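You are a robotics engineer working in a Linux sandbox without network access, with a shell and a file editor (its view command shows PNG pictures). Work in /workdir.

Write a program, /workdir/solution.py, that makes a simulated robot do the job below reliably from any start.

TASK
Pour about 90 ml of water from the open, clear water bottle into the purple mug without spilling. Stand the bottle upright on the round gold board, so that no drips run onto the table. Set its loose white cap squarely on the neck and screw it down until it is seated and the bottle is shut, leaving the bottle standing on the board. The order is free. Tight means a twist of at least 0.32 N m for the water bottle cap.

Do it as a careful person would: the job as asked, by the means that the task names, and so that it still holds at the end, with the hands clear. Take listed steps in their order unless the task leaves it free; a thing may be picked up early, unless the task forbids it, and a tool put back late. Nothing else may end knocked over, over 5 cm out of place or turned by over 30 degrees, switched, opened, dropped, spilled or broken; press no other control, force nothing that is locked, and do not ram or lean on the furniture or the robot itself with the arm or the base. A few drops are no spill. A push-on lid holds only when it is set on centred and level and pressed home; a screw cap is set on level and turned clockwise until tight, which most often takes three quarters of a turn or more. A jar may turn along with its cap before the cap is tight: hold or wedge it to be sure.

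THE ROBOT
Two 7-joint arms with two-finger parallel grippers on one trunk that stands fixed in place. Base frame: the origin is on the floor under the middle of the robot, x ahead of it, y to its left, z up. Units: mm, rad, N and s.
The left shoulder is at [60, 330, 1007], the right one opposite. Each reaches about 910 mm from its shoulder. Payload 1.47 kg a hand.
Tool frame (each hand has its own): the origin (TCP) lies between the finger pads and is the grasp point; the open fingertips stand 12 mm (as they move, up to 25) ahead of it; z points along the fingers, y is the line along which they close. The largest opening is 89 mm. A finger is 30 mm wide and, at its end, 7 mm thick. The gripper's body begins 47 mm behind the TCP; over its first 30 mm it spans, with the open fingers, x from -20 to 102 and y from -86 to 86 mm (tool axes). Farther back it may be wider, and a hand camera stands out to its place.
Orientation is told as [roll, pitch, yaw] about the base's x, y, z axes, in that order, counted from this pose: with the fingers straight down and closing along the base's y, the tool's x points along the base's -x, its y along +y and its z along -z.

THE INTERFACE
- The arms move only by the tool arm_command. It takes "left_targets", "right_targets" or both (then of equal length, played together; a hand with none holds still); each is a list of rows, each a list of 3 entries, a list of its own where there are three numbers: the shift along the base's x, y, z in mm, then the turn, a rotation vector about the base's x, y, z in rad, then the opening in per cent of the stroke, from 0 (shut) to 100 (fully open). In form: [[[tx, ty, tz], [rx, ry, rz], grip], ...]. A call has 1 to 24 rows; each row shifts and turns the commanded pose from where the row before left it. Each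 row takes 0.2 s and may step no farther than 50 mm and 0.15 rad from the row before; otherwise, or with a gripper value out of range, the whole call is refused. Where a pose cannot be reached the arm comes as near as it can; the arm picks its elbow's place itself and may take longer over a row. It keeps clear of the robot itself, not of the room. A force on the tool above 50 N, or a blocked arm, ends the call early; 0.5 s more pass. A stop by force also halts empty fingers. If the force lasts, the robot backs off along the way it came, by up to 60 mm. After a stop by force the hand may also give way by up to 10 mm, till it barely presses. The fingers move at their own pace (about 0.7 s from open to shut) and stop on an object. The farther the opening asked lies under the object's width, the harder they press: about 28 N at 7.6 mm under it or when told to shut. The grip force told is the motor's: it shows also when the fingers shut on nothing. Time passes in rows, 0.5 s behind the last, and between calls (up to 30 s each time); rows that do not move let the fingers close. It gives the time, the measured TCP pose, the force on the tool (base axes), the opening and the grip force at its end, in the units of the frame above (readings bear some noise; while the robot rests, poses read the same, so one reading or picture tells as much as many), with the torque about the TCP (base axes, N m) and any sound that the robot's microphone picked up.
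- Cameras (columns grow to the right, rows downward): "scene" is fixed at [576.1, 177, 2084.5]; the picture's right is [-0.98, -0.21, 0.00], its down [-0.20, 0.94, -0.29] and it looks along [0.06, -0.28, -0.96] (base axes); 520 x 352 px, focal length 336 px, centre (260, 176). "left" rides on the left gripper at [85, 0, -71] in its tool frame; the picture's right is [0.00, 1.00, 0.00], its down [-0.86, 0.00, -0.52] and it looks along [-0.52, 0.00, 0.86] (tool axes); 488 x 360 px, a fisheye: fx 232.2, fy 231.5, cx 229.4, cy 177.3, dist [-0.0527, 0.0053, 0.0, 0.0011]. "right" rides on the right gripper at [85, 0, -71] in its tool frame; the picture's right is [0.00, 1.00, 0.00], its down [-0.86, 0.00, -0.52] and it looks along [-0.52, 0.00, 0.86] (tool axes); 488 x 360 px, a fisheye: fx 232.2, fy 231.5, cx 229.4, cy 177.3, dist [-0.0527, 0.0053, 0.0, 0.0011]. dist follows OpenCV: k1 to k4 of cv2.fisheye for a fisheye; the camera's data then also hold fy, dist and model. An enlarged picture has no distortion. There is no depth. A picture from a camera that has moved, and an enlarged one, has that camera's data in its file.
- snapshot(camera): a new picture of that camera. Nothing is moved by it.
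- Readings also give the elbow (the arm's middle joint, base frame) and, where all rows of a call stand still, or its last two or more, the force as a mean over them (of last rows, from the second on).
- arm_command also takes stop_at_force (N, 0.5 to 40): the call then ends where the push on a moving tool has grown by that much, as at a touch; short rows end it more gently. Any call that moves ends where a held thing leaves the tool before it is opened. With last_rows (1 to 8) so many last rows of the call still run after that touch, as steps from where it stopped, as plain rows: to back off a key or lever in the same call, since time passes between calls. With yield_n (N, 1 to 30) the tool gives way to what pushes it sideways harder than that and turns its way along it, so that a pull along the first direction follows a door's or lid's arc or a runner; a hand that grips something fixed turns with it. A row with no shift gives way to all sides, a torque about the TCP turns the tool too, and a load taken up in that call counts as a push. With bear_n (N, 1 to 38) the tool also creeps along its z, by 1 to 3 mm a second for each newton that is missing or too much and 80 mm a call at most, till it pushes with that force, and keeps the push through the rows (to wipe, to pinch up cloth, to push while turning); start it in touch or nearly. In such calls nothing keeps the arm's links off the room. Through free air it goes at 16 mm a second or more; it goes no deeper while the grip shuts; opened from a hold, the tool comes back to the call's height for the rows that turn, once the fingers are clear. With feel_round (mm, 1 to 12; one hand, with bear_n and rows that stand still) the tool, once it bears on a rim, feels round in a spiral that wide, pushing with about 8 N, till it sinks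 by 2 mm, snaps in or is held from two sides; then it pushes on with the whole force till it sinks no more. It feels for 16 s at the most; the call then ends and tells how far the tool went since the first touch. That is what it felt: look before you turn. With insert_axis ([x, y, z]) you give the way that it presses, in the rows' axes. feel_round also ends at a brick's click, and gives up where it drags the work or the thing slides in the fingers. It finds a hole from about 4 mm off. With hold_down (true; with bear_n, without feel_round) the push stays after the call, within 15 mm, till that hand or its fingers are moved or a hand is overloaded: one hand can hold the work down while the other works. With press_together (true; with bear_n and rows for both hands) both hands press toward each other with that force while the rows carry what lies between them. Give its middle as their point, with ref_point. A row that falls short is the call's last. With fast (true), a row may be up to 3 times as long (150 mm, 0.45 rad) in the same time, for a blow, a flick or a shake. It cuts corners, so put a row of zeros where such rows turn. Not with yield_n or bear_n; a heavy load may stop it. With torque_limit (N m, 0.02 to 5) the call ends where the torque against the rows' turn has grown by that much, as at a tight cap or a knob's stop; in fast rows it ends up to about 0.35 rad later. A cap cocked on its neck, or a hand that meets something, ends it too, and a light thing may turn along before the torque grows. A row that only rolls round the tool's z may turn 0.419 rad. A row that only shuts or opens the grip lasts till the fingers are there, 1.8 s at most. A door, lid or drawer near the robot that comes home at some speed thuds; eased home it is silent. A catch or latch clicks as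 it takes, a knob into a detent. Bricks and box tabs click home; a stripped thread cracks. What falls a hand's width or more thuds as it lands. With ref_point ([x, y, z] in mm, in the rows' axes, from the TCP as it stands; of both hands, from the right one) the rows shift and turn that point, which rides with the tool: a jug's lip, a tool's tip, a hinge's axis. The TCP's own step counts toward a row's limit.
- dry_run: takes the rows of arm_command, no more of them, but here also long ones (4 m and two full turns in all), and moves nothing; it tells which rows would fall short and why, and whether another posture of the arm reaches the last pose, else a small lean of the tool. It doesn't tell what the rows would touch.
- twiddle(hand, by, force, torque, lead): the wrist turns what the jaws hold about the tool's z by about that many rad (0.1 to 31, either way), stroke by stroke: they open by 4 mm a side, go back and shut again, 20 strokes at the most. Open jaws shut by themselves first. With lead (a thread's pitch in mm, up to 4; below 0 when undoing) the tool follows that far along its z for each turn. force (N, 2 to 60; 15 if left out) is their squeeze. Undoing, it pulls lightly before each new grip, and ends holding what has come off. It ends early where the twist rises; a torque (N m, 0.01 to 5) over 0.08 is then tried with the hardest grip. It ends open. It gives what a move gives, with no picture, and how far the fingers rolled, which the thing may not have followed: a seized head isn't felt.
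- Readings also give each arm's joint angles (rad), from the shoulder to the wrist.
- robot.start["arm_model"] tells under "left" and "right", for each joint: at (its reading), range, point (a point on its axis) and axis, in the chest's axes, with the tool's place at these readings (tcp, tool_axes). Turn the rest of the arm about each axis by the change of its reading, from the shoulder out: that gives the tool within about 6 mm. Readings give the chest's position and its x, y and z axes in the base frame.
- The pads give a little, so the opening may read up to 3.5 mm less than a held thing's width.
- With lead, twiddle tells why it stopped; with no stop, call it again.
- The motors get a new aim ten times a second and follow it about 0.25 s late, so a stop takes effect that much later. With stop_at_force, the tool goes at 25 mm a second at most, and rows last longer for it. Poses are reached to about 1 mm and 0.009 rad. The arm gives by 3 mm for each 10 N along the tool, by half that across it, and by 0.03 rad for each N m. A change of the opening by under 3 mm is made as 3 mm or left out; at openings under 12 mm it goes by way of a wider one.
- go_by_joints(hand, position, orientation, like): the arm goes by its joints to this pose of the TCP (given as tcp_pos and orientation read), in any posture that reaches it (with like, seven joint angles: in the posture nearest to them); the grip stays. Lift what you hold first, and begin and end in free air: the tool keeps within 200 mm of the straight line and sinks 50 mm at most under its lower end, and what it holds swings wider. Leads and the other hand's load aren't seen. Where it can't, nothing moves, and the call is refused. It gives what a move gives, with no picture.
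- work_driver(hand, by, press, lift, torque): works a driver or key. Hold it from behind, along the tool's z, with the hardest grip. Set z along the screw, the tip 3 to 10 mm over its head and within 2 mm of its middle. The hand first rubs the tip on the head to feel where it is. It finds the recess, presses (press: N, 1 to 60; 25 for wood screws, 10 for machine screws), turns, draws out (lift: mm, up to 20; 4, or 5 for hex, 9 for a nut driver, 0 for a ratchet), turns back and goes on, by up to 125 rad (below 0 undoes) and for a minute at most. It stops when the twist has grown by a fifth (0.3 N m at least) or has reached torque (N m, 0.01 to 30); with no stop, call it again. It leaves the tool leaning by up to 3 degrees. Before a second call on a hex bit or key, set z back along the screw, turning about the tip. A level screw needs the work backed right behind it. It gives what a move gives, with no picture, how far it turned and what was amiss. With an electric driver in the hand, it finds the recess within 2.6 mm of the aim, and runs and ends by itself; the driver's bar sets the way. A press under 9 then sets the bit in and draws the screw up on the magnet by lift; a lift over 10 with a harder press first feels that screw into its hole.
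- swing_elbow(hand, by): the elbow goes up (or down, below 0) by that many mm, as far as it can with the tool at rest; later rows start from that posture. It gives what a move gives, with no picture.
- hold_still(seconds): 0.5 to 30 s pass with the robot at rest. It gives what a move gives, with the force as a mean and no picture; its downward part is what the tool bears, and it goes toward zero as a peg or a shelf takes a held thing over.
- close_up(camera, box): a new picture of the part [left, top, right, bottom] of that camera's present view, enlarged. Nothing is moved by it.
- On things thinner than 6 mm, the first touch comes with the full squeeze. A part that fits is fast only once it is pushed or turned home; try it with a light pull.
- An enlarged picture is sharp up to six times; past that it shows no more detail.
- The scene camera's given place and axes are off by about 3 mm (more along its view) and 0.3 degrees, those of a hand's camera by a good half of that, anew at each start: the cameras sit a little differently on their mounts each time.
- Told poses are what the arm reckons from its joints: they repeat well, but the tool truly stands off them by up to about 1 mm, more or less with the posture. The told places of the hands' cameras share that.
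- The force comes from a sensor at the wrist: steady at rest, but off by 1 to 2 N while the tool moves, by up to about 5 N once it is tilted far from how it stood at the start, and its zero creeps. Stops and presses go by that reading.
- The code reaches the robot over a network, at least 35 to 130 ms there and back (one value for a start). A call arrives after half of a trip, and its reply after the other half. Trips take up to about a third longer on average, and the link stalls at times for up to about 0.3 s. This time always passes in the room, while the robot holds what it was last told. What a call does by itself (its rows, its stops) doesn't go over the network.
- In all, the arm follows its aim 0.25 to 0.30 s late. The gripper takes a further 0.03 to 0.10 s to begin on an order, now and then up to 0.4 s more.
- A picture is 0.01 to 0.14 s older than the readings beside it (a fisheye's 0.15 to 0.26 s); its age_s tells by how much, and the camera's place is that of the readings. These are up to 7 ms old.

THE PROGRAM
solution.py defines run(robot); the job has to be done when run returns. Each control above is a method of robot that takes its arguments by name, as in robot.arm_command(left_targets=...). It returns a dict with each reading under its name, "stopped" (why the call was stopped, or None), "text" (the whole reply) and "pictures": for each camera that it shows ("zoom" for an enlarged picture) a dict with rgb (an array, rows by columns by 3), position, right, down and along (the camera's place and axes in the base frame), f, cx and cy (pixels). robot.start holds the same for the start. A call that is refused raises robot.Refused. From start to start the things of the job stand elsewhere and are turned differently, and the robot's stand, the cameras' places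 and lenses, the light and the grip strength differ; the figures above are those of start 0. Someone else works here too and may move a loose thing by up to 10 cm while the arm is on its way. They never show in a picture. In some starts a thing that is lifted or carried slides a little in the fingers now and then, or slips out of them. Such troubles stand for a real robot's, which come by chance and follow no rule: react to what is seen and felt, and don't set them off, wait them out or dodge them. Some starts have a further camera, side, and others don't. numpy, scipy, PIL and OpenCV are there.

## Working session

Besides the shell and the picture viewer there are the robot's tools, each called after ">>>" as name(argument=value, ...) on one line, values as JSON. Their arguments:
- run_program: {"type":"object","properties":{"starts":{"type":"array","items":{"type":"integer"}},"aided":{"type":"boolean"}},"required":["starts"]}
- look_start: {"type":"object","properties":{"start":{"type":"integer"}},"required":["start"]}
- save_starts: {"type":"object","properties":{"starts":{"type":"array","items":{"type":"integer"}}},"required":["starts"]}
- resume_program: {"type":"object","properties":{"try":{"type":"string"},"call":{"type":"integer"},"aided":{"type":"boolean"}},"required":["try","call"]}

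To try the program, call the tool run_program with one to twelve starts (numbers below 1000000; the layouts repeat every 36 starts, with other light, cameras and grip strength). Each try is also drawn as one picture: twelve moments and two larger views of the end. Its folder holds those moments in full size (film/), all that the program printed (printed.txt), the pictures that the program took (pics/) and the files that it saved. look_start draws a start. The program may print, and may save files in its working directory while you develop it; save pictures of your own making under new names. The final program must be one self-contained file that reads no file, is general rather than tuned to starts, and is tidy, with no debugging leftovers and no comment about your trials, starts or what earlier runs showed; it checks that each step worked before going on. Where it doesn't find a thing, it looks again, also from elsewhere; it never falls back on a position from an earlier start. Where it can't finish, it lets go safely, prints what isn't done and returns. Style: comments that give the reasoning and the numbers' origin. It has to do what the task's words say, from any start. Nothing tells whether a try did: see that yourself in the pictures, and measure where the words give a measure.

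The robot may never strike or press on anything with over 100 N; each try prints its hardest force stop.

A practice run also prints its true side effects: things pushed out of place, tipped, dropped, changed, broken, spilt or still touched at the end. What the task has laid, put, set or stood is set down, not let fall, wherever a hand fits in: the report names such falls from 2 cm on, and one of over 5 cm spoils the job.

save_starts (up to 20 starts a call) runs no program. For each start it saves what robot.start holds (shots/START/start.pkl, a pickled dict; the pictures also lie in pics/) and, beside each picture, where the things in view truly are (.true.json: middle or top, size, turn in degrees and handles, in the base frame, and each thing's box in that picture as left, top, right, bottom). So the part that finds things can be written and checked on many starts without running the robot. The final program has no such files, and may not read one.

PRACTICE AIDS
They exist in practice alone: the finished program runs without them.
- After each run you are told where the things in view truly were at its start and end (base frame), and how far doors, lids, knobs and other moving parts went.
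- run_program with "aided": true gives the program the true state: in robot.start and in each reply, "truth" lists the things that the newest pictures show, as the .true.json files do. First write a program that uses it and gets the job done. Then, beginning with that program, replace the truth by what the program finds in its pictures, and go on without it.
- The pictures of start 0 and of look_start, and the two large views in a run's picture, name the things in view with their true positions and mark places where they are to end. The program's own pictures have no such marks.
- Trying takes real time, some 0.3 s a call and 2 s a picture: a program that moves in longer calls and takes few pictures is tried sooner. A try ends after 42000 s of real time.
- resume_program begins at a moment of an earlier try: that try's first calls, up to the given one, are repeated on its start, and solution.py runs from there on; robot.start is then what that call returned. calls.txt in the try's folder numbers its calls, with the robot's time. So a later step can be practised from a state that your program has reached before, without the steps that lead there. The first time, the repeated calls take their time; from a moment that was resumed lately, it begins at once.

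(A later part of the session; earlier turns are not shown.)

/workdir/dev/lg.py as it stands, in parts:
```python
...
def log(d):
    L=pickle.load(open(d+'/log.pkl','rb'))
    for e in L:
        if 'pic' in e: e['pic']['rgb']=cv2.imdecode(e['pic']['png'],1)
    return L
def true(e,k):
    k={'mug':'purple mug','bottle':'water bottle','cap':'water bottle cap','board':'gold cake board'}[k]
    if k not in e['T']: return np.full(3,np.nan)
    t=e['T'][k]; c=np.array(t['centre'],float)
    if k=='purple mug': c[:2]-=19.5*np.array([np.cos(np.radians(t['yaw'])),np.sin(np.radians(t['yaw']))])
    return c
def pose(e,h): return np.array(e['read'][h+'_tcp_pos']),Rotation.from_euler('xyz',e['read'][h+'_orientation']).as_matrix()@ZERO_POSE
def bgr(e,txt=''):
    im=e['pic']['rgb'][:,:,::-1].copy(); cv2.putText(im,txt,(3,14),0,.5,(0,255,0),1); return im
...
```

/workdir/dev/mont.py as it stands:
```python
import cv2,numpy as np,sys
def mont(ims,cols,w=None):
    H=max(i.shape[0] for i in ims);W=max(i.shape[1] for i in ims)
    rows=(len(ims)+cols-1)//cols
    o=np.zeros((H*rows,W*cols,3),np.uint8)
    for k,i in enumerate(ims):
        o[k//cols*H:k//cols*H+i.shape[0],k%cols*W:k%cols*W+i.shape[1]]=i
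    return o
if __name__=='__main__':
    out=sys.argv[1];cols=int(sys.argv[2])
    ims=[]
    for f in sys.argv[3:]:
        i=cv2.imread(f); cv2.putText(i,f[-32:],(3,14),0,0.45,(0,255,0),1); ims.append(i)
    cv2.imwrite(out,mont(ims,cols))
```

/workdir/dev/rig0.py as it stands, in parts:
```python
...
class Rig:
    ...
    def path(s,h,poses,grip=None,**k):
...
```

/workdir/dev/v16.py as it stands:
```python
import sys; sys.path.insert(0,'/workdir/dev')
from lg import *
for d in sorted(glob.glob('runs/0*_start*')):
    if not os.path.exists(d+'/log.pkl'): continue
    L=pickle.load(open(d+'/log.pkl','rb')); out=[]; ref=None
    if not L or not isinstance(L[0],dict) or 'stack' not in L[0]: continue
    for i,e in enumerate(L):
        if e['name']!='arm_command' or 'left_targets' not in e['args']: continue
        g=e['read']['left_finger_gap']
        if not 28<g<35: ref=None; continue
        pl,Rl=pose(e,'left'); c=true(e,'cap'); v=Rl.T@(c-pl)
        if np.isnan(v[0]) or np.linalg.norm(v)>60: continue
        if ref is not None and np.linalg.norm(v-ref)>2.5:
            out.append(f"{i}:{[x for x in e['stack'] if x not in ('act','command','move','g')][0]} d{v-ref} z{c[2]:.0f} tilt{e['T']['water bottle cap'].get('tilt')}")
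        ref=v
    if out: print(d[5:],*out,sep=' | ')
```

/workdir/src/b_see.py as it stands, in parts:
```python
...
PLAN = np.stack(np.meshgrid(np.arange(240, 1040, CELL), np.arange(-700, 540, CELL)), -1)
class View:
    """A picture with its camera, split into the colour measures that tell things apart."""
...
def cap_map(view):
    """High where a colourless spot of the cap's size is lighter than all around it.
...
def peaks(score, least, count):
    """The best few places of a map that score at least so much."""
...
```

>>> run_program(starts=[17,19,22,23,24,26,27,29,32,34,35,7], aided=true)

```text
start 17: the program ran to its end; ended at 419 s after 312 calls; force stops 0; side effects: none; picture: runs/024_start17/film.png
truly, at the start (base frame, mm): water bottle middle [516.0, 255.0, 1006.0], turned -169.0 degrees; purple mug middle [570.0, -384.0, 946.0], turned -103.0 degrees; gold cake board middle [730.0, 7.0, 901.0], turned -6.0 degrees; water bottle cap middle [538.0, -68.0, 907.0], turned 0.0 degrees
truly, at the end (base frame, mm): water bottle middle [729.0, 1.0, 1009.0], turned 154.0 degrees; purple mug middle [570.0, -384.0, 946.0], turned -103.0 degrees; gold cake board middle [730.0, 7.0, 901.0], turned -6.0 degrees; water bottle cap middle [729.0, 1.0, 1110.0], turned -151.0 degrees; shaker lid middle [285.0, 830.0, 1093.0], turned 0.0 degrees
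truly, parts that move: gas lighter trigger slides from 0 (shut) to 6 (open) mm: -0 at the start, -0 to -0 on the way, -0 at the end
TROUBLE 68 the left arm was stopped: stopped in row 4 (left hand): the held thing left the tool; the commanded pose is now the measured one
TROUBLE 130 the left arm was stopped: stopped in row 8 (left hand): the held thing left the tool; the commanded pose is now the measured one
W 0 16 57 91 RENEW | S FLIP0 13.3 4.7 [ 5.  -0.1  0.9]ok | tw 4.59 | boa15 gap58.0 F14 H [ 8.4  4.2 -0.4] q0.38 e508.6 DONE

start 19: the program ran to its end; ended at 266 s after 187 calls; force stops 0; side effects: none; picture: runs/024_start19/film.png
truly, at the start (base frame, mm): water bottle middle [581.0, 421.0, 1006.0], turned 117.0 degrees; purple mug middle [678.0, -242.0, 946.0], turned 11.0 degrees; gold cake board middle [613.0, 132.0, 901.0], turned 127.0 degrees; water bottle cap middle [588.0, -68.0, 907.0], turned 0.0 degrees
truly, at the end (base frame, mm): water bottle middle [612.0, 129.0, 1009.0], turned 91.0 degrees; purple mug middle [678.0, -242.0, 946.0], turned 11.0 degrees; gold cake board middle [613.0, 132.0, 901.0], turned 127.0 degrees; water bottle cap middle [612.0, 129.0, 1110.0], turned 93.0 degrees; shaker lid middle [335.0, 830.0, 1093.0], turned 0.0 degrees
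truly, parts that move: gas lighter trigger slides from 0 (shut) to 6 (open) mm: -0 at the start, -0 to -0 on the way, -0 at the end
TROUBLE 36 the left arm was stopped: stopped in row 6 (left hand): the held thing left the tool; the commanded pose is now the measured one
W 0 19 68 92 | S 13.0 12.8 [4.9 0.3 0.6]ok | tw 4.59 | gap58.8 F16 H [ 9.6  1.6 -2.7] q0.53 e2.1 DONE

start 22: the program ran to its end; ended at 178 s after 110 calls; force stops 0; side effects: none; picture: runs/024_start22/film.png
truly, at the start (base frame, mm): water bottle middle [549.0, 83.0, 1006.0], turned 89.0 degrees; purple mug middle [694.0, -469.0, 946.0], turned 109.0 degrees; gold cake board middle [789.0, -195.0, 901.0], turned -4.0 degrees; water bottle cap middle [588.0, -118.0, 907.0], turned 0.0 degrees
truly, at the end (base frame, mm): water bottle middle [784.0, -196.0, 1009.0], turned 63.0 degrees; purple mug middle [694.0, -469.0, 946.0], turned 109.0 degrees; gold cake board middle [789.0, -195.0, 901.0], turned -4.0 degrees; water bottle cap middle [784.0, -196.0, 1110.0], turned 77.0 degrees; shaker lid middle [335.0, 780.0, 1093.0], turned 0.0 degrees; shaker cup middle [335.0, 780.0, 1005.0], turned 0.0 degrees
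W 0 22 61 92 | S 13.2 4.9 [ 4.4 -0.6 -0.7]ok | tw 4.59 | gap58.0 F14 H [-5.6 -4.6 -5.1] q0.38 e1.7 DONE

start 23: the program ran to its end; ended at 224 s after 155 calls; force stops 0; side effects: none; picture: runs/024_start23/film.png
truly, at the start (base frame, mm): water bottle middle [823.0, 276.0, 1006.0], turned 139.0 degrees; purple mug middle [803.0, -243.0, 946.0], turned -96.0 degrees; gold cake board middle [843.0, 72.0, 901.0], turned -8.0 degrees; water bottle cap middle [638.0, -68.0, 907.0], turned 0.0 degrees
truly, at the end (base frame, mm): water bottle middle [844.0, 72.0, 1009.0], turned 127.0 degrees; purple mug middle [803.0, -243.0, 946.0], turned -96.0 degrees; gold cake board middle [843.0, 72.0, 901.0], turned -8.0 degrees; water bottle cap middle [844.0, 72.0, 1110.0], turned 87.0 degrees; shaker lid middle [385.0, 830.0, 1093.0], turned 0.0 degrees
truly, parts that move: gas lighter trigger slides from 0 (shut) to 6 (open) mm: -0 at the start, -0 to -0 on the way, -0 at the end
W 0 26 64 91 | S 12.9 4.5 [ 4.5 -0.3  0.1]ok | tw 4.59 | gap58.9 F18 H [14.6  2.2  1.3] q0.60 e1.3 DONE

start 24: the program ran to its end; ended at 498 s after 326 calls; force stops 0; side effects: none; picture: runs/024_start24/film.png
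truly, at the start (base frame, mm): water bottle middle [577.0, 349.0, 1006.0], turned 12.0 degrees; purple mug middle [680.0, -263.0, 946.0], turned 30.0 degrees; gold cake board middle [755.0, 67.0, 901.0], turned -76.0 degrees; shaker lid middle [335.0, 780.0, 1093.0], turned 0.0 degrees; shaker cup middle [335.0, 780.0, 1005.0], turned 0.0 degrees; sanitiser spray trigger middle [282.0, 950.0, 1145.0], turned to -0.0 degrees (shut 0.0, open 20.0); sanitiser spray middle [245.0, 950.0, 1055.0], turned -180.0 degrees; sponge middle [375.0, 905.0, 940.0]; soap dish middle [375.0, 905.0, 947.0], turned 0.0 degrees; red spatula middle [602.0, 796.0, 971.0], turned 0.0 degrees; small cake pan middle [0.0, 780.0, 946.0], turned 0.0 degrees; water bottle cap middle [588.0, -118.0, 907.0], turned 0.0 degrees
truly, at the end (base frame, mm): water bottle middle [756.0, 66.0, 1009.0], turned -31.0 degrees; purple mug middle [680.0, -263.0, 946.0], turned 30.0 degrees; gold cake board middle [755.0, 67.0, 901.0], turned -76.0 degrees; water bottle cap middle [756.0, 66.0, 1110.0], turned 90.0 degrees; shaker lid middle [335.0, 780.0, 1093.0], turned 0.0 degrees; shaker cup middle [335.0, 780.0, 1005.0], turned 0.0 degrees
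truly, parts that move: sanitiser spray trigger turns from 0 (shut) to 20 (open) degrees: -0 at the start, -0 to -0 on the way, -0 at the end; gas lighter trigger slides from 0 (shut) to 6 (open) mm: -0 at the start, -0 to -0 on the way, -0 at the end
TROUBLE 124 the bottle keeps sliding in the hand
TROUBLE 224 the cap does not go over the neck
W 0 84 88 RENEW RENEW | S 1.7 [ 4.8 12.   0.2]NO 1.7 [ 5.  12.8  0.7]NO 1.8 [ 4.9 11.6 -0.1]NO 1.5 [ 4.2 11.8  0. ]NO 1.6 [ 6.1 11.7 -0.4]NO 1.2 [ 4.7 12.3 -0.3]NO 10.5 12.0 [ 3.  -1.5  0.5]ok | tw 4.61 | gap58.9 F13 H [ 2.6  0.4 -1.8] q0.27 e3.3 DONE

start 26: the program ran to its end; ended at 187 s after 109 calls; force stops 0; side effects: none; picture: runs/024_start26/film.png
truly, at the start (base frame, mm): water bottle middle [657.0, 187.0, 1006.0], turned -171.0 degrees; purple mug middle [735.0, -453.0, 946.0], turned 159.0 degrees; gold cake board middle [869.0, 45.0, 901.0], turned 103.0 degrees; shaker lid middle [385.0, 780.0, 1093.0], turned 0.0 degrees; shaker cup middle [385.0, 780.0, 1005.0], turned 0.0 degrees; sanitiser spray trigger middle [332.0, 950.0, 1145.0], turned to -0.0 degrees (shut 0.0, open 20.0)
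truly, at the end (base frame, mm): water bottle middle [865.0, 37.0, 1009.0], turned 179.0 degrees; purple mug middle [735.0, -453.0, 946.0], turned 159.0 degrees; gold cake board middle [869.0, 45.0, 901.0], turned 103.0 degrees; water bottle cap middle [865.0, 37.0, 1110.0], turned 78.0 degrees; shaker lid middle [385.0, 780.0, 1093.0], turned 0.0 degrees; shaker cup middle [385.0, 780.0, 1005.0], turned 0.0 degrees
truly, parts that move: sanitiser spray trigger turns from 0 (shut) to 20 (open) degrees: -0 at the start, -0 to -0 on the way, -0 at the end; gas lighter trigger slides from 0 (shut) to 6 (open) mm: -0 at the start, -0 to -0 on the way, -0 at the end
W 0 0 54 91 | S 11.6 3.3 [ 3.1 -0.2 -0.4]ok | tw 4.59 | gap58.8 F16 H [-1.6  1.6 -3. ] q0.58 e1.5 DONE

start 27: the program ran to its end; ended at 204 s after 110 calls; force stops 0; side effects: none; picture: runs/024_start27/film.png
truly, at the start (base frame, mm): water bottle middle [631.0, 206.0, 1006.0], turned -60.0 degrees; purple mug middle [607.0, -412.0, 946.0], turned 125.0 degrees; gold cake board middle [927.0, -77.0, 901.0], turned 88.0 degrees; shaker lid middle [385.0, 830.0, 1093.0], turned 0.0 degrees; water bottle cap middle [638.0, -68.0, 907.0], turned 0.0 degrees; shaker cup middle [385.0, 830.0, 1005.0], turned 0.0 degrees
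truly, at the end (base frame, mm): water bottle middle [912.0, -80.0, 1009.0], turned -95.0 degrees; purple mug middle [607.0, -412.0, 946.0], turned 125.0 degrees; gold cake board middle [927.0, -77.0, 901.0], turned 87.0 degrees; water bottle cap middle [912.0, -80.0, 1110.0], turned 61.0 degrees; shaker lid middle [385.0, 830.0, 1093.0], turned 0.0 degrees
truly, parts that move: gas lighter trigger slides from 0 (shut) to 6 (open) mm: -0 at the start, -0 to -0 on the way, -0 at the end
W 0 25 67 93 | S 14.2 13.8 [ 4.9 -0.6  0.4]ok | tw 4.59 | gap58.1 F15 H [13.6  4.2 -1.1] q0.61 e2.1 DONE

start 29: the program ran to its end; ended at 393 s after 380 calls; force stops 0; side effects: water bottle/cap tipped; picture: runs/024_start29/film.png
truly, at the start (base frame, mm): water bottle middle [875.0, 210.0, 1006.0], turned 45.0 degrees; purple mug middle [816.0, -434.0, 946.0], turned 163.0 degrees; gold cake board middle [876.0, -108.0, 901.0], turned 124.0 degrees; water bottle cap middle [638.0, -118.0, 907.0], turned 0.0 degrees
truly, at the end (base frame, mm): water bottle middle [877.0, -107.0, 1009.0], turned 15.0 degrees; purple mug middle [816.0, -434.0, 946.0], turned 163.0 degrees; gold cake board middle [876.0, -108.0, 901.0], turned 124.0 degrees; shaker lid middle [385.0, 780.0, 1093.0], turned 0.0 degrees; shaker cup middle [385.0, 780.0, 1005.0], turned 0.0 degrees
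truly, parts that move: gas lighter trigger slides from 0 (shut) to 6 (open) mm: -0 at the start, -0 to -0 on the way, -0 at the end
TROUBLE 142 the left arm was stopped: stopped in row 6 (left hand): the held thing left the tool; the commanded pose is now the measured one
TROUBLE 246 there is no room to turn the cap over
TROUBLE 347 there is no room to turn the cap over
W RENEW 0 24 72 88 | S | tw | gap58.1 F15 H [ 0.5  2.1 -2.8] q0.57 e2.2 ['the cap is not screwed down']

start 32: the program ran to its end; ended at 165 s after 102 calls; force stops 0; side effects: none; picture: runs/024_start32/film.png
truly, at the start (base frame, mm): water bottle middle [707.0, 108.0, 1006.0], turned -155.0 degrees; purple mug middle [818.0, -364.0, 946.0], turned 151.0 degrees; gold cake board middle [844.0, -150.0, 901.0], turned 2.0 degrees; shaker lid middle [385.0, 730.0, 1093.0], turned 0.0 degrees; shaker cup middle [385.0, 730.0, 1005.0], turned 0.0 degrees; sanitiser spray trigger middle [332.0, 900.0, 1145.0], turned to -0.0 degrees (shut 0.0, open 20.0)
truly, at the end (base frame, mm): water bottle middle [844.0, -155.0, 1009.0], turned -168.0 degrees; purple mug middle [818.0, -364.0, 946.0], turned 151.0 degrees; gold cake board middle [844.0, -150.0, 901.0], turned 2.0 degrees; water bottle cap middle [844.0, -155.0, 1110.0], turned 85.0 degrees; shaker lid middle [385.0, 730.0, 1093.0], turned 0.0 degrees; shaker cup middle [385.0, 730.0, 1005.0], turned 0.0 degrees
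truly, parts that move: sanitiser spray trigger turns from 0 (shut) to 20 (open) degrees: -0 at the start, -0 to -0 on the way, -0 at the end; gas lighter trigger slides from 0 (shut) to 6 (open) mm: -0 at the start, -0 to -0 on the way, -0 at the end
W 0 44 88 | S 14.1 5.4 [ 5.4  0.3 -0. ]ok | tw 4.55 | gap59.2 F16 H [14.9  1.2  0.8] q0.62 e1.4 DONE

start 34: the program ran to its end; ended at 241 s after 189 calls; force stops 0; side effects: none; picture: runs/024_start34/film.png
truly, at the start (base frame, mm): water bottle middle [519.0, 287.0, 1006.0], turned -162.0 degrees; purple mug middle [683.0, -374.0, 946.0], turned 102.0 degrees; gold cake board middle [878.0, -62.0, 901.0], turned -18.0 degrees; water bottle cap middle [538.0, -118.0, 907.0], turned 0.0 degrees
truly, at the end (base frame, mm): water bottle middle [871.0, -64.0, 1009.0], turned 179.0 degrees; purple mug middle [683.0, -374.0, 946.0], turned 102.0 degrees; gold cake board middle [878.0, -62.0, 901.0], turned -18.0 degrees; shaker lid middle [285.0, 780.0, 1093.0], turned 0.0 degrees; shaker cup middle [285.0, 780.0, 1005.0], turned 0.0 degrees
truly, parts that move: gas lighter trigger slides from 0 (shut) to 6 (open) mm: -0 at the start, -0 to -0 on the way, -0 at the end
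TROUBLE 69 the cap is out of reach
TROUBLE 116 the cap is out of reach
TROUBLE 163 the cap is out of reach
W 0 0 0 69 95 | S | tw | cap751 gap58.8 F16 H [14.   6.  -0.1] q0.62 e1.1 ['the cap is not screwed down']

start 35: the program ran to its end; ended at 330 s after 171 calls; force stops 0; side effects: none; picture: runs/024_start35/film.png
truly, at the start (base frame, mm): water bottle middle [613.0, 259.0, 1006.0], turned -52.0 degrees; purple mug middle [696.0, -367.0, 946.0], turned 133.0 degrees; gold cake board middle [802.0, -72.0, 901.0], turned -172.0 degrees; water bottle cap middle [638.0, -168.0, 907.0], turned 0.0 degrees
truly, at the end (base frame, mm): water bottle middle [801.0, -76.0, 1009.0], turned -84.0 degrees; purple mug middle [696.0, -367.0, 946.0], turned 133.0 degrees; gold cake board middle [802.0, -72.0, 901.0], turned -173.0 degrees; water bottle cap middle [801.0, -76.0, 1110.0], turned 85.0 degrees; shaker lid middle [385.0, 730.0, 1093.0], turned 0.0 degrees; shaker cup middle [385.0, 730.0, 1005.0], turned 0.0 degrees
truly, parts that move: gas lighter trigger slides from 0 (shut) to 6 (open) mm: -0 at the start, -0 to -0 on the way, -0 at the end
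W 0 25 67 94 RENEW | S 14.4 13.9 [13.   0.1  0.9]NO 13.7 13.4 [13.7  2.7  0.7]NO 13.6 13.9 [14.6 -1.   9.3]NO 13.9 14.0 [ 5.6  0.1 -0.3]ok | tw 4.61 | gap58.8 F16 H [14.2  3.6 -0.5] q0.59 e2.9 DONE

start 7: the program ran to its end; ended at 235 s after 148 calls; force stops 0; side effects: none; picture: runs/024_start7/film.png
truly, at the start (base frame, mm): water bottle middle [597.0, 143.0, 1006.0], turned -10.0 degrees; purple mug middle [739.0, -191.0, 946.0], turned 63.0 degrees; gold cake board middle [814.0, 26.0, 901.0], turned 178.0 degrees; water bottle cap middle [638.0, -68.0, 907.0], turned 0.0 degrees
truly, at the end (base frame, mm): water bottle middle [821.0, 29.0, 1009.0], turned -43.0 degrees; purple mug middle [739.0, -191.0, 946.0], turned 63.0 degrees; gold cake board middle [814.0, 26.0, 901.0], turned 177.0 degrees; water bottle cap middle [821.0, 29.0, 1110.0], turned 57.0 degrees; shaker lid middle [385.0, 830.0, 1093.0], turned 0.0 degrees
truly, parts that move: gas lighter trigger slides from 0 (shut) to 6 (open) mm: -0 at the start, -0 to -0 on the way, -0 at the end
W RENEW 0 0 56 82 88 | S 13.9 14.3 [4.8 1.5 0.5]ok | tw 4.59 | gap58.0 F17 H [ 9.6  3.  -2.6] q0.45 e2.3 DONE
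```

```bash
cd /workdir; python3 dev/v16.py | grep -E "^02[1-4]" | cut -c1-330; cat > dev/v25.py <<'E'
import sys; sys.path.insert(0,'/workdir/dev')
from lg import *
for d in sys.argv[1:]:
    L=log(d); o=[]
    for i,e in enumerate(L):
        if e['name']=='arm_command' and 'grip' in e['stack'] and 'grasp_cap' in e['stack'] and e['args']['left_targets'][0][2]==25:
            p,R=pose(e,'left'); n=L[i+1]; o.append('%d lean%.0f in%s gap%.1f F%.0f z%.1f -> %s %s'%(i,np.degrees(np.arccos(-R[2,2])),R.T@(true(e,'cap')-p),e['read']['left_finger_gap'],e['read']['left_gripper_force'],p[2],n['read']['left_finger_gap'],(n['stopped'] or '')[:16]))
    print(d[5:],*o,sep=' | ')
E
python3 dev/v25.py runs/024_start{17,24,29,35,7} runs/021_start0
python3 - <<'E'
import sys; sys.path.insert(0,'/workdir/dev')
from lg import *
L=log('runs/024_start34'); ims=[]
for i,e in enumerate(L[:12]):
    if 'pic' in e: print(i,e['name'],e['args'],e['stack'][1:3])
for i in (2,3,5,6): ims.append(cv2.resize(bgr(L[i],str(i)),(560,400)))
cv2.imwrite('/tmp/a.png',np.vstack([np.hstack(ims[:2]),np.hstack(ims[2:])]))
for i in (2,3):
    m=cap_map(View(L[i]['pic'])); print([(p,round(float(m[np.linalg.norm(PLAN-p,axis=-1)<3].max()),2)) for p in peaks(m,0.1,5)])
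E
```

```text
021_start15 | 100:lower_cap d[-0.2 -0.4 -3.4] z1181 tilt0
024_start24 | 150:lay_cap_down d[-0.4  0.  -3. ] z941 tilt2 | 183:set_cap_on d[-0.7 -0.4 -9. ] z1213 tilt3 | 190:lower_cap d[ 0.5 -0.2 -3.5] z1192 tilt4
024_start29 | 374:lay_cap_down d[-10.7  -0.5   0. ] z936 tilt180
024_start17 | 65 lean0 in[-1.1  0.4 19.5] gap31.9 F26 z926.5 -> 31.9  | 127 lean0 in[-0.2  0.6 19.2] gap31.9 F26 z926.2 -> 31.9  | 211 lean0 in[-0.3  0.5 18.9] gap31.2 F23 z925.9 -> 31.2  | 242 lean0 in[-0.7  0.2 19. ] gap31.9 F25 z926.0 -> 31.9 
024_start24 | 57 lean12 in[-1.6 -0.4 21.9] gap32.0 F25 z928.8 -> 32.0  | 181 lean12 in[-2.4 -0.3 21.6] gap31.2 F25 z928.6 -> 31.2  | 281 lean12 in[-2.4 -0.3 21.9] gap31.2 F24 z928.9 -> 31.2 
024_start29 | 140 lean12 in[-1.5  0.2 21.7] gap32.0 F25 z928.5 -> 21.8 stopped in row 6 | 202 lean0 in[ 1.3  0.2 19.2] gap32.0 F24 z926.2 -> 32.0  | 303 lean0 in[ 1.4  0.8 19.1] gap31.6 F25 z926.1 -> 31.6 
024_start35 | 66 lean24 in[-8.  -1.2 21.7] gap32.0 F26 z930.1 -> 32.0 
024_start7 | 103 lean12 in[-2.7  0.4 21.3] gap31.9 F25 z928.4 -> 31.9 
021_start0 | 64 lean12 in[-2.9 -0.6 21.2] gap31.9 F26 z928.4 -> 22.0 stopped in row 6 | 123 lean12 in[-2.8  0.1 21.5] gap31.9 F25 z928.6 -> 31.9  | 246 lean12 in[-3.5 -0.4 21.6] gap31.3 F22 z928.9 -> 31.3 
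2 snapshot {'camera': 'right'} ['<genexpr>', 'spot_board']
3 snapshot {'camera': 'scene'} ['<genexpr>', 'spot_board']
4 close_up {'camera': 'right', 'box': [237, 178, 310, 250]} ['spot_round', 'spot_mug']
5 close_up {'camera': 'scene', 'box': [96, 266, 156, 326]} ['spot_round', 'spot_cap']
6 close_up {'camera': 'right', 'box': [25, 105, 85, 165]} ['spot_round', 'spot_bottle']
9 snapshot {'camera': 'right'} ['bottle_is_there', 'grasp_bottle']
11 snapshot {'camera': 'right'} ['bottle_is_there', 'grasp_bottle']
[(array([ 716., -328.]), 0.57), (array([ 424., -268.]), 0.41), (array([ 772., -348.]), 0.4), (array([1032.,  332.]), 0.39), (array([ 680., -340.]), 0.33)]
[(array([960., 504.]), 0.6), (array([956., 460.]), 0.55), (array([888., 432.]), 0.42), (array([ 332., -700.]), 0.42), (array([260., 148.]), 0.4)]
```

View /tmp/a.png

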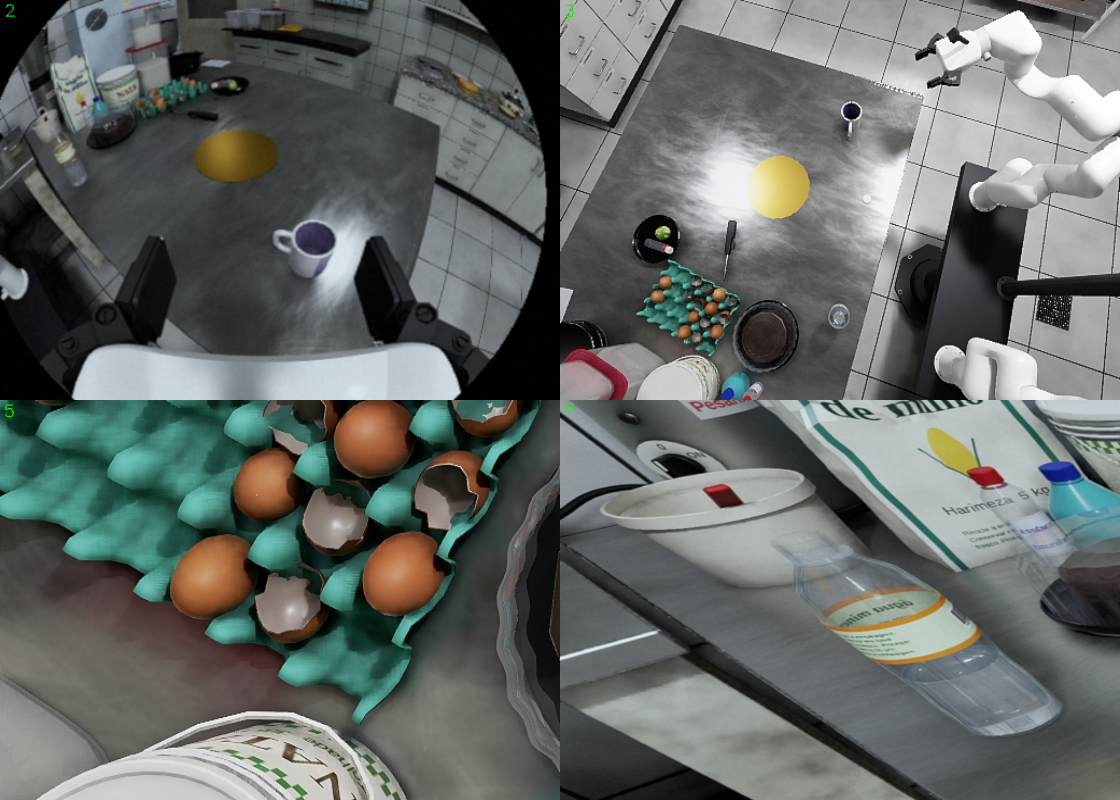

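```bash
cd /workdir; cat > dev/v26.py <<'E'
import sys; sys.path.insert(0,'/workdir/dev')
from lg import *
for d in sys.argv[1:]:
    L=log(d)
    for i,e in enumerate(L):
        if e['stopped'] and 'left the tool' in e['stopped']:
            h='left' if 'left hand' in e['stopped'] else 'right'; k='cap' if e['read'][h+'_finger_gap']<40 else 'bottle'; n={'cap':'water bottle cap','bottle':'water bottle'}[k]
            print(d[5:],i,[x for x in e['stack'] if x not in ('act','command','move','g')][:2],k,'from',pose(L[i-1],h)[0],'to',pose(e,h)[0],'gap',e['read'][h+'_finger_gap'],'was',true(L[i-1],k),'now',true(e,k),e['T'][n]['tilt'],'later',true(L[min(i+20,len(L)-1)],k),L[min(i+20,len(L)-1)]['T'][n]['tilt'],'thud' in e['text'])
E
python3 dev/v26.py runs/024_start{17,19,29} runs/021_start0
cat > dev/v27.py <<'E'
import sys; sys.path.insert(0,'/workdir/dev')
from lg import *
L=log(sys.argv[1]); a,b=map(int,sys.argv[2:4]); last=None
for i,e in enumerate(L):
    if a<=i<=b and e['name'] in('arm_command','hold_still') and 'left_targets' not in e['args']:
        p,R=pose(e,'right'); t=e['T']['water bottle']; B=R.T@(true(e,'bottle')-p)
        print(i,e['t'],[x for x in e['stack'] if x not in ('act','command','move','g')][:2],'B',B,'tilt',t['tilt'],'hand%.0f'%np.degrees(np.arccos(R[2,0])),e['read']['right_finger_gap'],'Fz',e['read'].get('right_mean force',e['read']['right_ft_force'])[2])
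E
python3 dev/v27.py runs/024_start24 12 126 | cut -c1-140
```

```text
024_start17 67 ['set_cap_on', 'do'] cap from [ 499.9  -36.  1036.1] to [ 503.    61.4 1087.4] gap 22.1 was [ 499.  -36. 1017.] now [530. -14. 907.] 0 later [530. -14. 907.] 0 True
024_start17 129 ['set_cap_on', 'do'] cap from [ 490.8   14.6 1036.6] to [ 503.4  224.2 1163.9] gap 21.6 was [ 490.   15. 1017.] now [491. 245. 909.] 178 later [491. 245. 909.] 178 True
024_start19 35 ['lift_bottle', 'carry_to'] bottle from [ 577.7  417.4 1035.4] to [ 578.1  417.9 1142.7] gap 54.3 was [ 582.  420. 1030.] now [ 590.  423. 1006.] 0 later [ 590.  424. 1006.] 1 False
024_start29 141 ['grasp_cap', 'take_cap'] cap from [ 635.7 -115.9  928.5] to [ 596.5  -84.8 1038.6] gap 21.8 was [ 638. -118.  907.] now [ 549. -100.  909.] 173 later [ 549. -100.  907.] 180 False
021_start0 65 ['grasp_cap', 'take_cap'] cap from [ 586.5 -117.5  928.4] to [ 548.4  -84.2 1038.9] gap 22.0 was [ 588. -118.  907.] now [ 594. -116.  907.] 180 later [ 594. -116.  907.] 180 False
12 17.1 ['grasp_bottle', 'take_bottle'] B [-4.   0.7  5.5] tilt 0 hand0 88.9 Fz -0.22
14 18.5 ['close_on_bottle', 'grasp_bottle'] B [-5.1 -0.3  6.1] tilt 0 hand0 88.9 Fz -0.25
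15 20.0 ['force', 'close_on_bottle'] B [-5.  -0.3  6.1] tilt 0 hand0 88.9 Fz -0.28
16 21.2 ['grip', 'close_on_bottle'] B [-5.2 -0.6  6.3] tilt 0 hand0 60.1 Fz 0.32
18 23.1 ['shift', 'close_on_bottle'] B [-6.1 -0.8  6.6] tilt 0 hand0 60.1 Fz -2.86
19 24.5 ['force', 'close_on_bottle'] B [-5.3 -0.8  6.6] tilt 0 hand0 60.1 Fz -2.82
20 26.6 ['lift_bottle', 'go_to_mug'] B [-5.1 -0.3  6.2] tilt 0 hand0 60.1 Fz -3.36
22 28.2 ['lift_bottle', 'carry_to'] B [-5.9 -0.3  7.2] tilt 0 hand0 60.1 Fz -3.22
23 32.6 ['carry_to', 'go_to_mug'] B [-9.2 -0.8  6.2] tilt 0 hand0 59.7 Fz -3.22
25 36.1 ['go_to_mug', 'pour'] B [-10.2  -0.6   5.2] tilt 56 hand56 59.7 Fz -3.31
28 38.3 ['tip', 'pour'] B [-10.5  -0.1   6.1] tilt 66 hand66 59.7 Fz -3.09
30 41.5 ['tip', 'pour'] B [-10.9  -0.3   5.8] tilt 88 hand88 59.7 Fz -2.97
31 47.7 ['tip', 'pour'] B [-11.   -0.1   5.9] tilt 88 hand88 59.7 Fz -2.6
32 49.9 ['tip', 'pour'] B [-10.2  -0.1   6.1] tilt 60 hand60 59.7 Fz -2.44
33 51.6 ['tip', 'pour'] B [-12.   -0.4   6.7] tilt 56 hand57 59.3 Fz -2.12
36 53.8 ['tip', 'pour'] B [-12.4  -0.    6.2] tilt 66 hand66 59.3 Fz -2.3
38 57.0 ['tip', 'pour'] B [-16.2   0.3   2.4] tilt 88 hand88 59.3 Fz -2.13
39 63.2 ['tip', 'pour'] B [-16.1   0.4   2.3] tilt 88 hand88 59.3 Fz -2.22
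40 65.4 ['tip', 'pour'] B [-15.4  -0.6   1.6] tilt 60 hand60 58.9 Fz -2.23
41 67.2 ['tip', 'pour'] B [-17.4  -0.6   2.5] tilt 55 hand57 58.9 Fz -2.07
44 70.8 ['lift_bottle', 'carry_to'] B [-17.4  -1.1   2.7] tilt 4 hand2 58.9 Fz -2.1
45 73.3 ['carry_to', 'take_cap'] B [-16.5  -0.6   2.2] tilt 4 hand2 58.9 Fz -2.24
61 91.5 ['lift_bottle', 'carry_to'] B [-17.   -0.4   2.2] tilt 0 hand6 58.9 Fz -2.37
62 95.9 ['carry_to', 'present_bottle'] B [-22.1  -1.2   3.4] tilt 1 hand7 58.9 Fz -2.14
63 97.6 ['present_bottle', 'set_cap_on'] B [-21.6  -0.9   3.2] tilt 1 hand7 58.9 Fz -2.3
66 100.9 ['lift_bottle', 'lower_onto_board'] B [-21.6  -1.1   3.3] tilt 1 hand7 58.9 Fz -2.36
70 102.8 ['lift_bottle', 'carry_to'] B [-21.4  -0.8   2.7] tilt 0 hand7 58.9 Fz -2.44
71 105.5 ['carry_to', 'lower_onto_board'] B [-21.3  -1.3   2.6] tilt 0 hand7 58.9 Fz -2.16
74 107.3 ['lift_bottle', 'carry_to'] B [-21.9  -1.3   2.5] tilt 0 hand7 58.9 Fz -2.21
75 108.5 ['carry_to', 'lower_onto_board'] B [-21.4  -0.8   2.7] tilt 0 hand7 58.9 Fz -2.22
77 114.3 ['touch', 'lower_bottle'] B [-26.2  -1.1   2.7] tilt 1 hand8 58.9 Fz -2.0
78 115.8 ['touch', 'lower_bottle'] B [-27.1  -0.8   2.8] tilt 1 hand8 58.9 Fz -2.0
80 117.8 ['touch', 'lower_bottle'] B [-26.6  -0.4   2.7] tilt 0 hand8 58.9 Fz 0.6
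81 119.2 ['grip', 'lower_bottle'] B [-26.7  -0.4   3. ] tilt 0 hand9 88.5 Fz 0.18
82 121.1 ['grasp_bottle', 'renew_hold'] B [-69.1  -0.3  75.8] tilt 0 hand0 88.5 Fz 0.15
84 123.7 ['grasp_bottle', 'renew_hold'] B [-3.9  0.   5.5] tilt 0 hand0 88.5 Fz -0.1
86 125.1 ['close_on_bottle', 'grasp_bottle'] B [-4.  -1.2  5.5] tilt 0 hand0 88.5 Fz -0.05
87 126.6 ['force', 'close_on_bottle'] B [-4.  -1.   5.5] tilt 0 hand0 88.5 Fz -0.08
88 127.8 ['grip', 'close_on_bottle'] B [-4.2 -1.   5.5] tilt 0 hand0 59.3 Fz 0.08
90 130.2 ['shift', 'close_on_bottle'] B [-29.1  -1.    5.7] tilt 3 hand0 59.3 Fz 0.36
91 132.0 ['lift_bottle', 'carry_to'] B [-28.7  -0.8   5.2] tilt 3 hand0 59.3 Fz -2.2
92 134.7 ['carry_to', 'present_bottle'] B [-29.4  -1.2  -0.8] tilt 6 hand0 59.3 Fz -2.31
93 136.3 ['present_bottle', 'set_cap_on'] B [-30.   -0.4   0. ] tilt 6 hand0 59.3 Fz -2.13
96 139.9 ['lift_bottle', 'lower_onto_board'] B [-28.7  -0.2  -0.8] tilt 0 hand6 59.3 Fz -2.19
100 141.8 ['lift_bottle', 'carry_to'] B [-29.3  -1.3  -0.4] tilt 0 hand5 59.3 Fz -2.18
101 144.4 ['carry_to', 'lower_onto_board'] B [-29.1  -1.5   1.8] tilt 4 hand5 59.3 Fz -1.94
104 146.2 ['lift_bottle', 'carry_to'] B [-29.3  -1.    1.9] tilt 4 hand5 59.3 Fz -2.17
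105 147.5 ['carry_to', 'lower_onto_board'] B [-29.8  -0.8   1.3] tilt 4 hand5 59.3 Fz -1.99
107 153.2 ['touch', 'lower_bottle'] B [-29.2  -0.7   1.5] tilt 1 hand9 59.3 Fz -1.8
108 154.6 ['touch', 'lower_bottle'] B [-29.1  -0.8   0.7] tilt 0 hand9 59.3 Fz -2.6
110 156.8 ['touch', 'lower_bottle'] B [-29.1  -0.7   1.5] tilt 0 hand9 59.3 Fz 0.1
111 158.0 ['grip', 'lower_bottle'] B [-29.4  -1.4   1.1] tilt 0 hand10 88.9 Fz 0.24
112 159.9 ['grasp_bottle', 'renew_hold'] B [-68.4  -1.5  76.1] tilt 0 hand0 88.9 Fz 0.27
114 162.5 ['grasp_bottle', 'renew_hold'] B [-4.  -0.9  5. ] tilt 0 hand0 88.9 Fz 0.05
116 163.9 ['close_on_bottle', 'grasp_bottle'] B [-4.5 -1.   5.5] tilt 0 hand0 88.9 Fz 0.07
117 165.4 ['force', 'close_on_bottle'] B [-4.4 -1.   5.5] tilt 0 hand0 88.9 Fz 0.05
118 166.6 ['grip', 'close_on_bottle'] B [-4.5 -0.7  7. ] tilt 0 hand0 58.9 Fz 0.14
120 168.5 ['shift', 'close_on_bottle'] B [-5.2 -1.1  6.7] tilt 0 hand0 58.9 Fz -2.27
121 170.3 ['lift_bottle', 'carry_to'] B [-4.6 -1.1  5.7] tilt 0 hand0 58.9 Fz -2.05
122 173.0 ['carry_to', 'present_bottle'] B [-4.9 -0.5  6.2] tilt 1 hand0 58.9 Fz -2.07
123 174.7 ['present_bottle', 'set_cap_on'] B [-4.6 -0.5  6.9] tilt 0 hand0 58.9 Fz -2.54
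126 179.4 ['lift_bottle', 'lower_onto_board'] B [-5.  -1.   6.8] tilt 0 hand0 58.9 Fz -2.43
```

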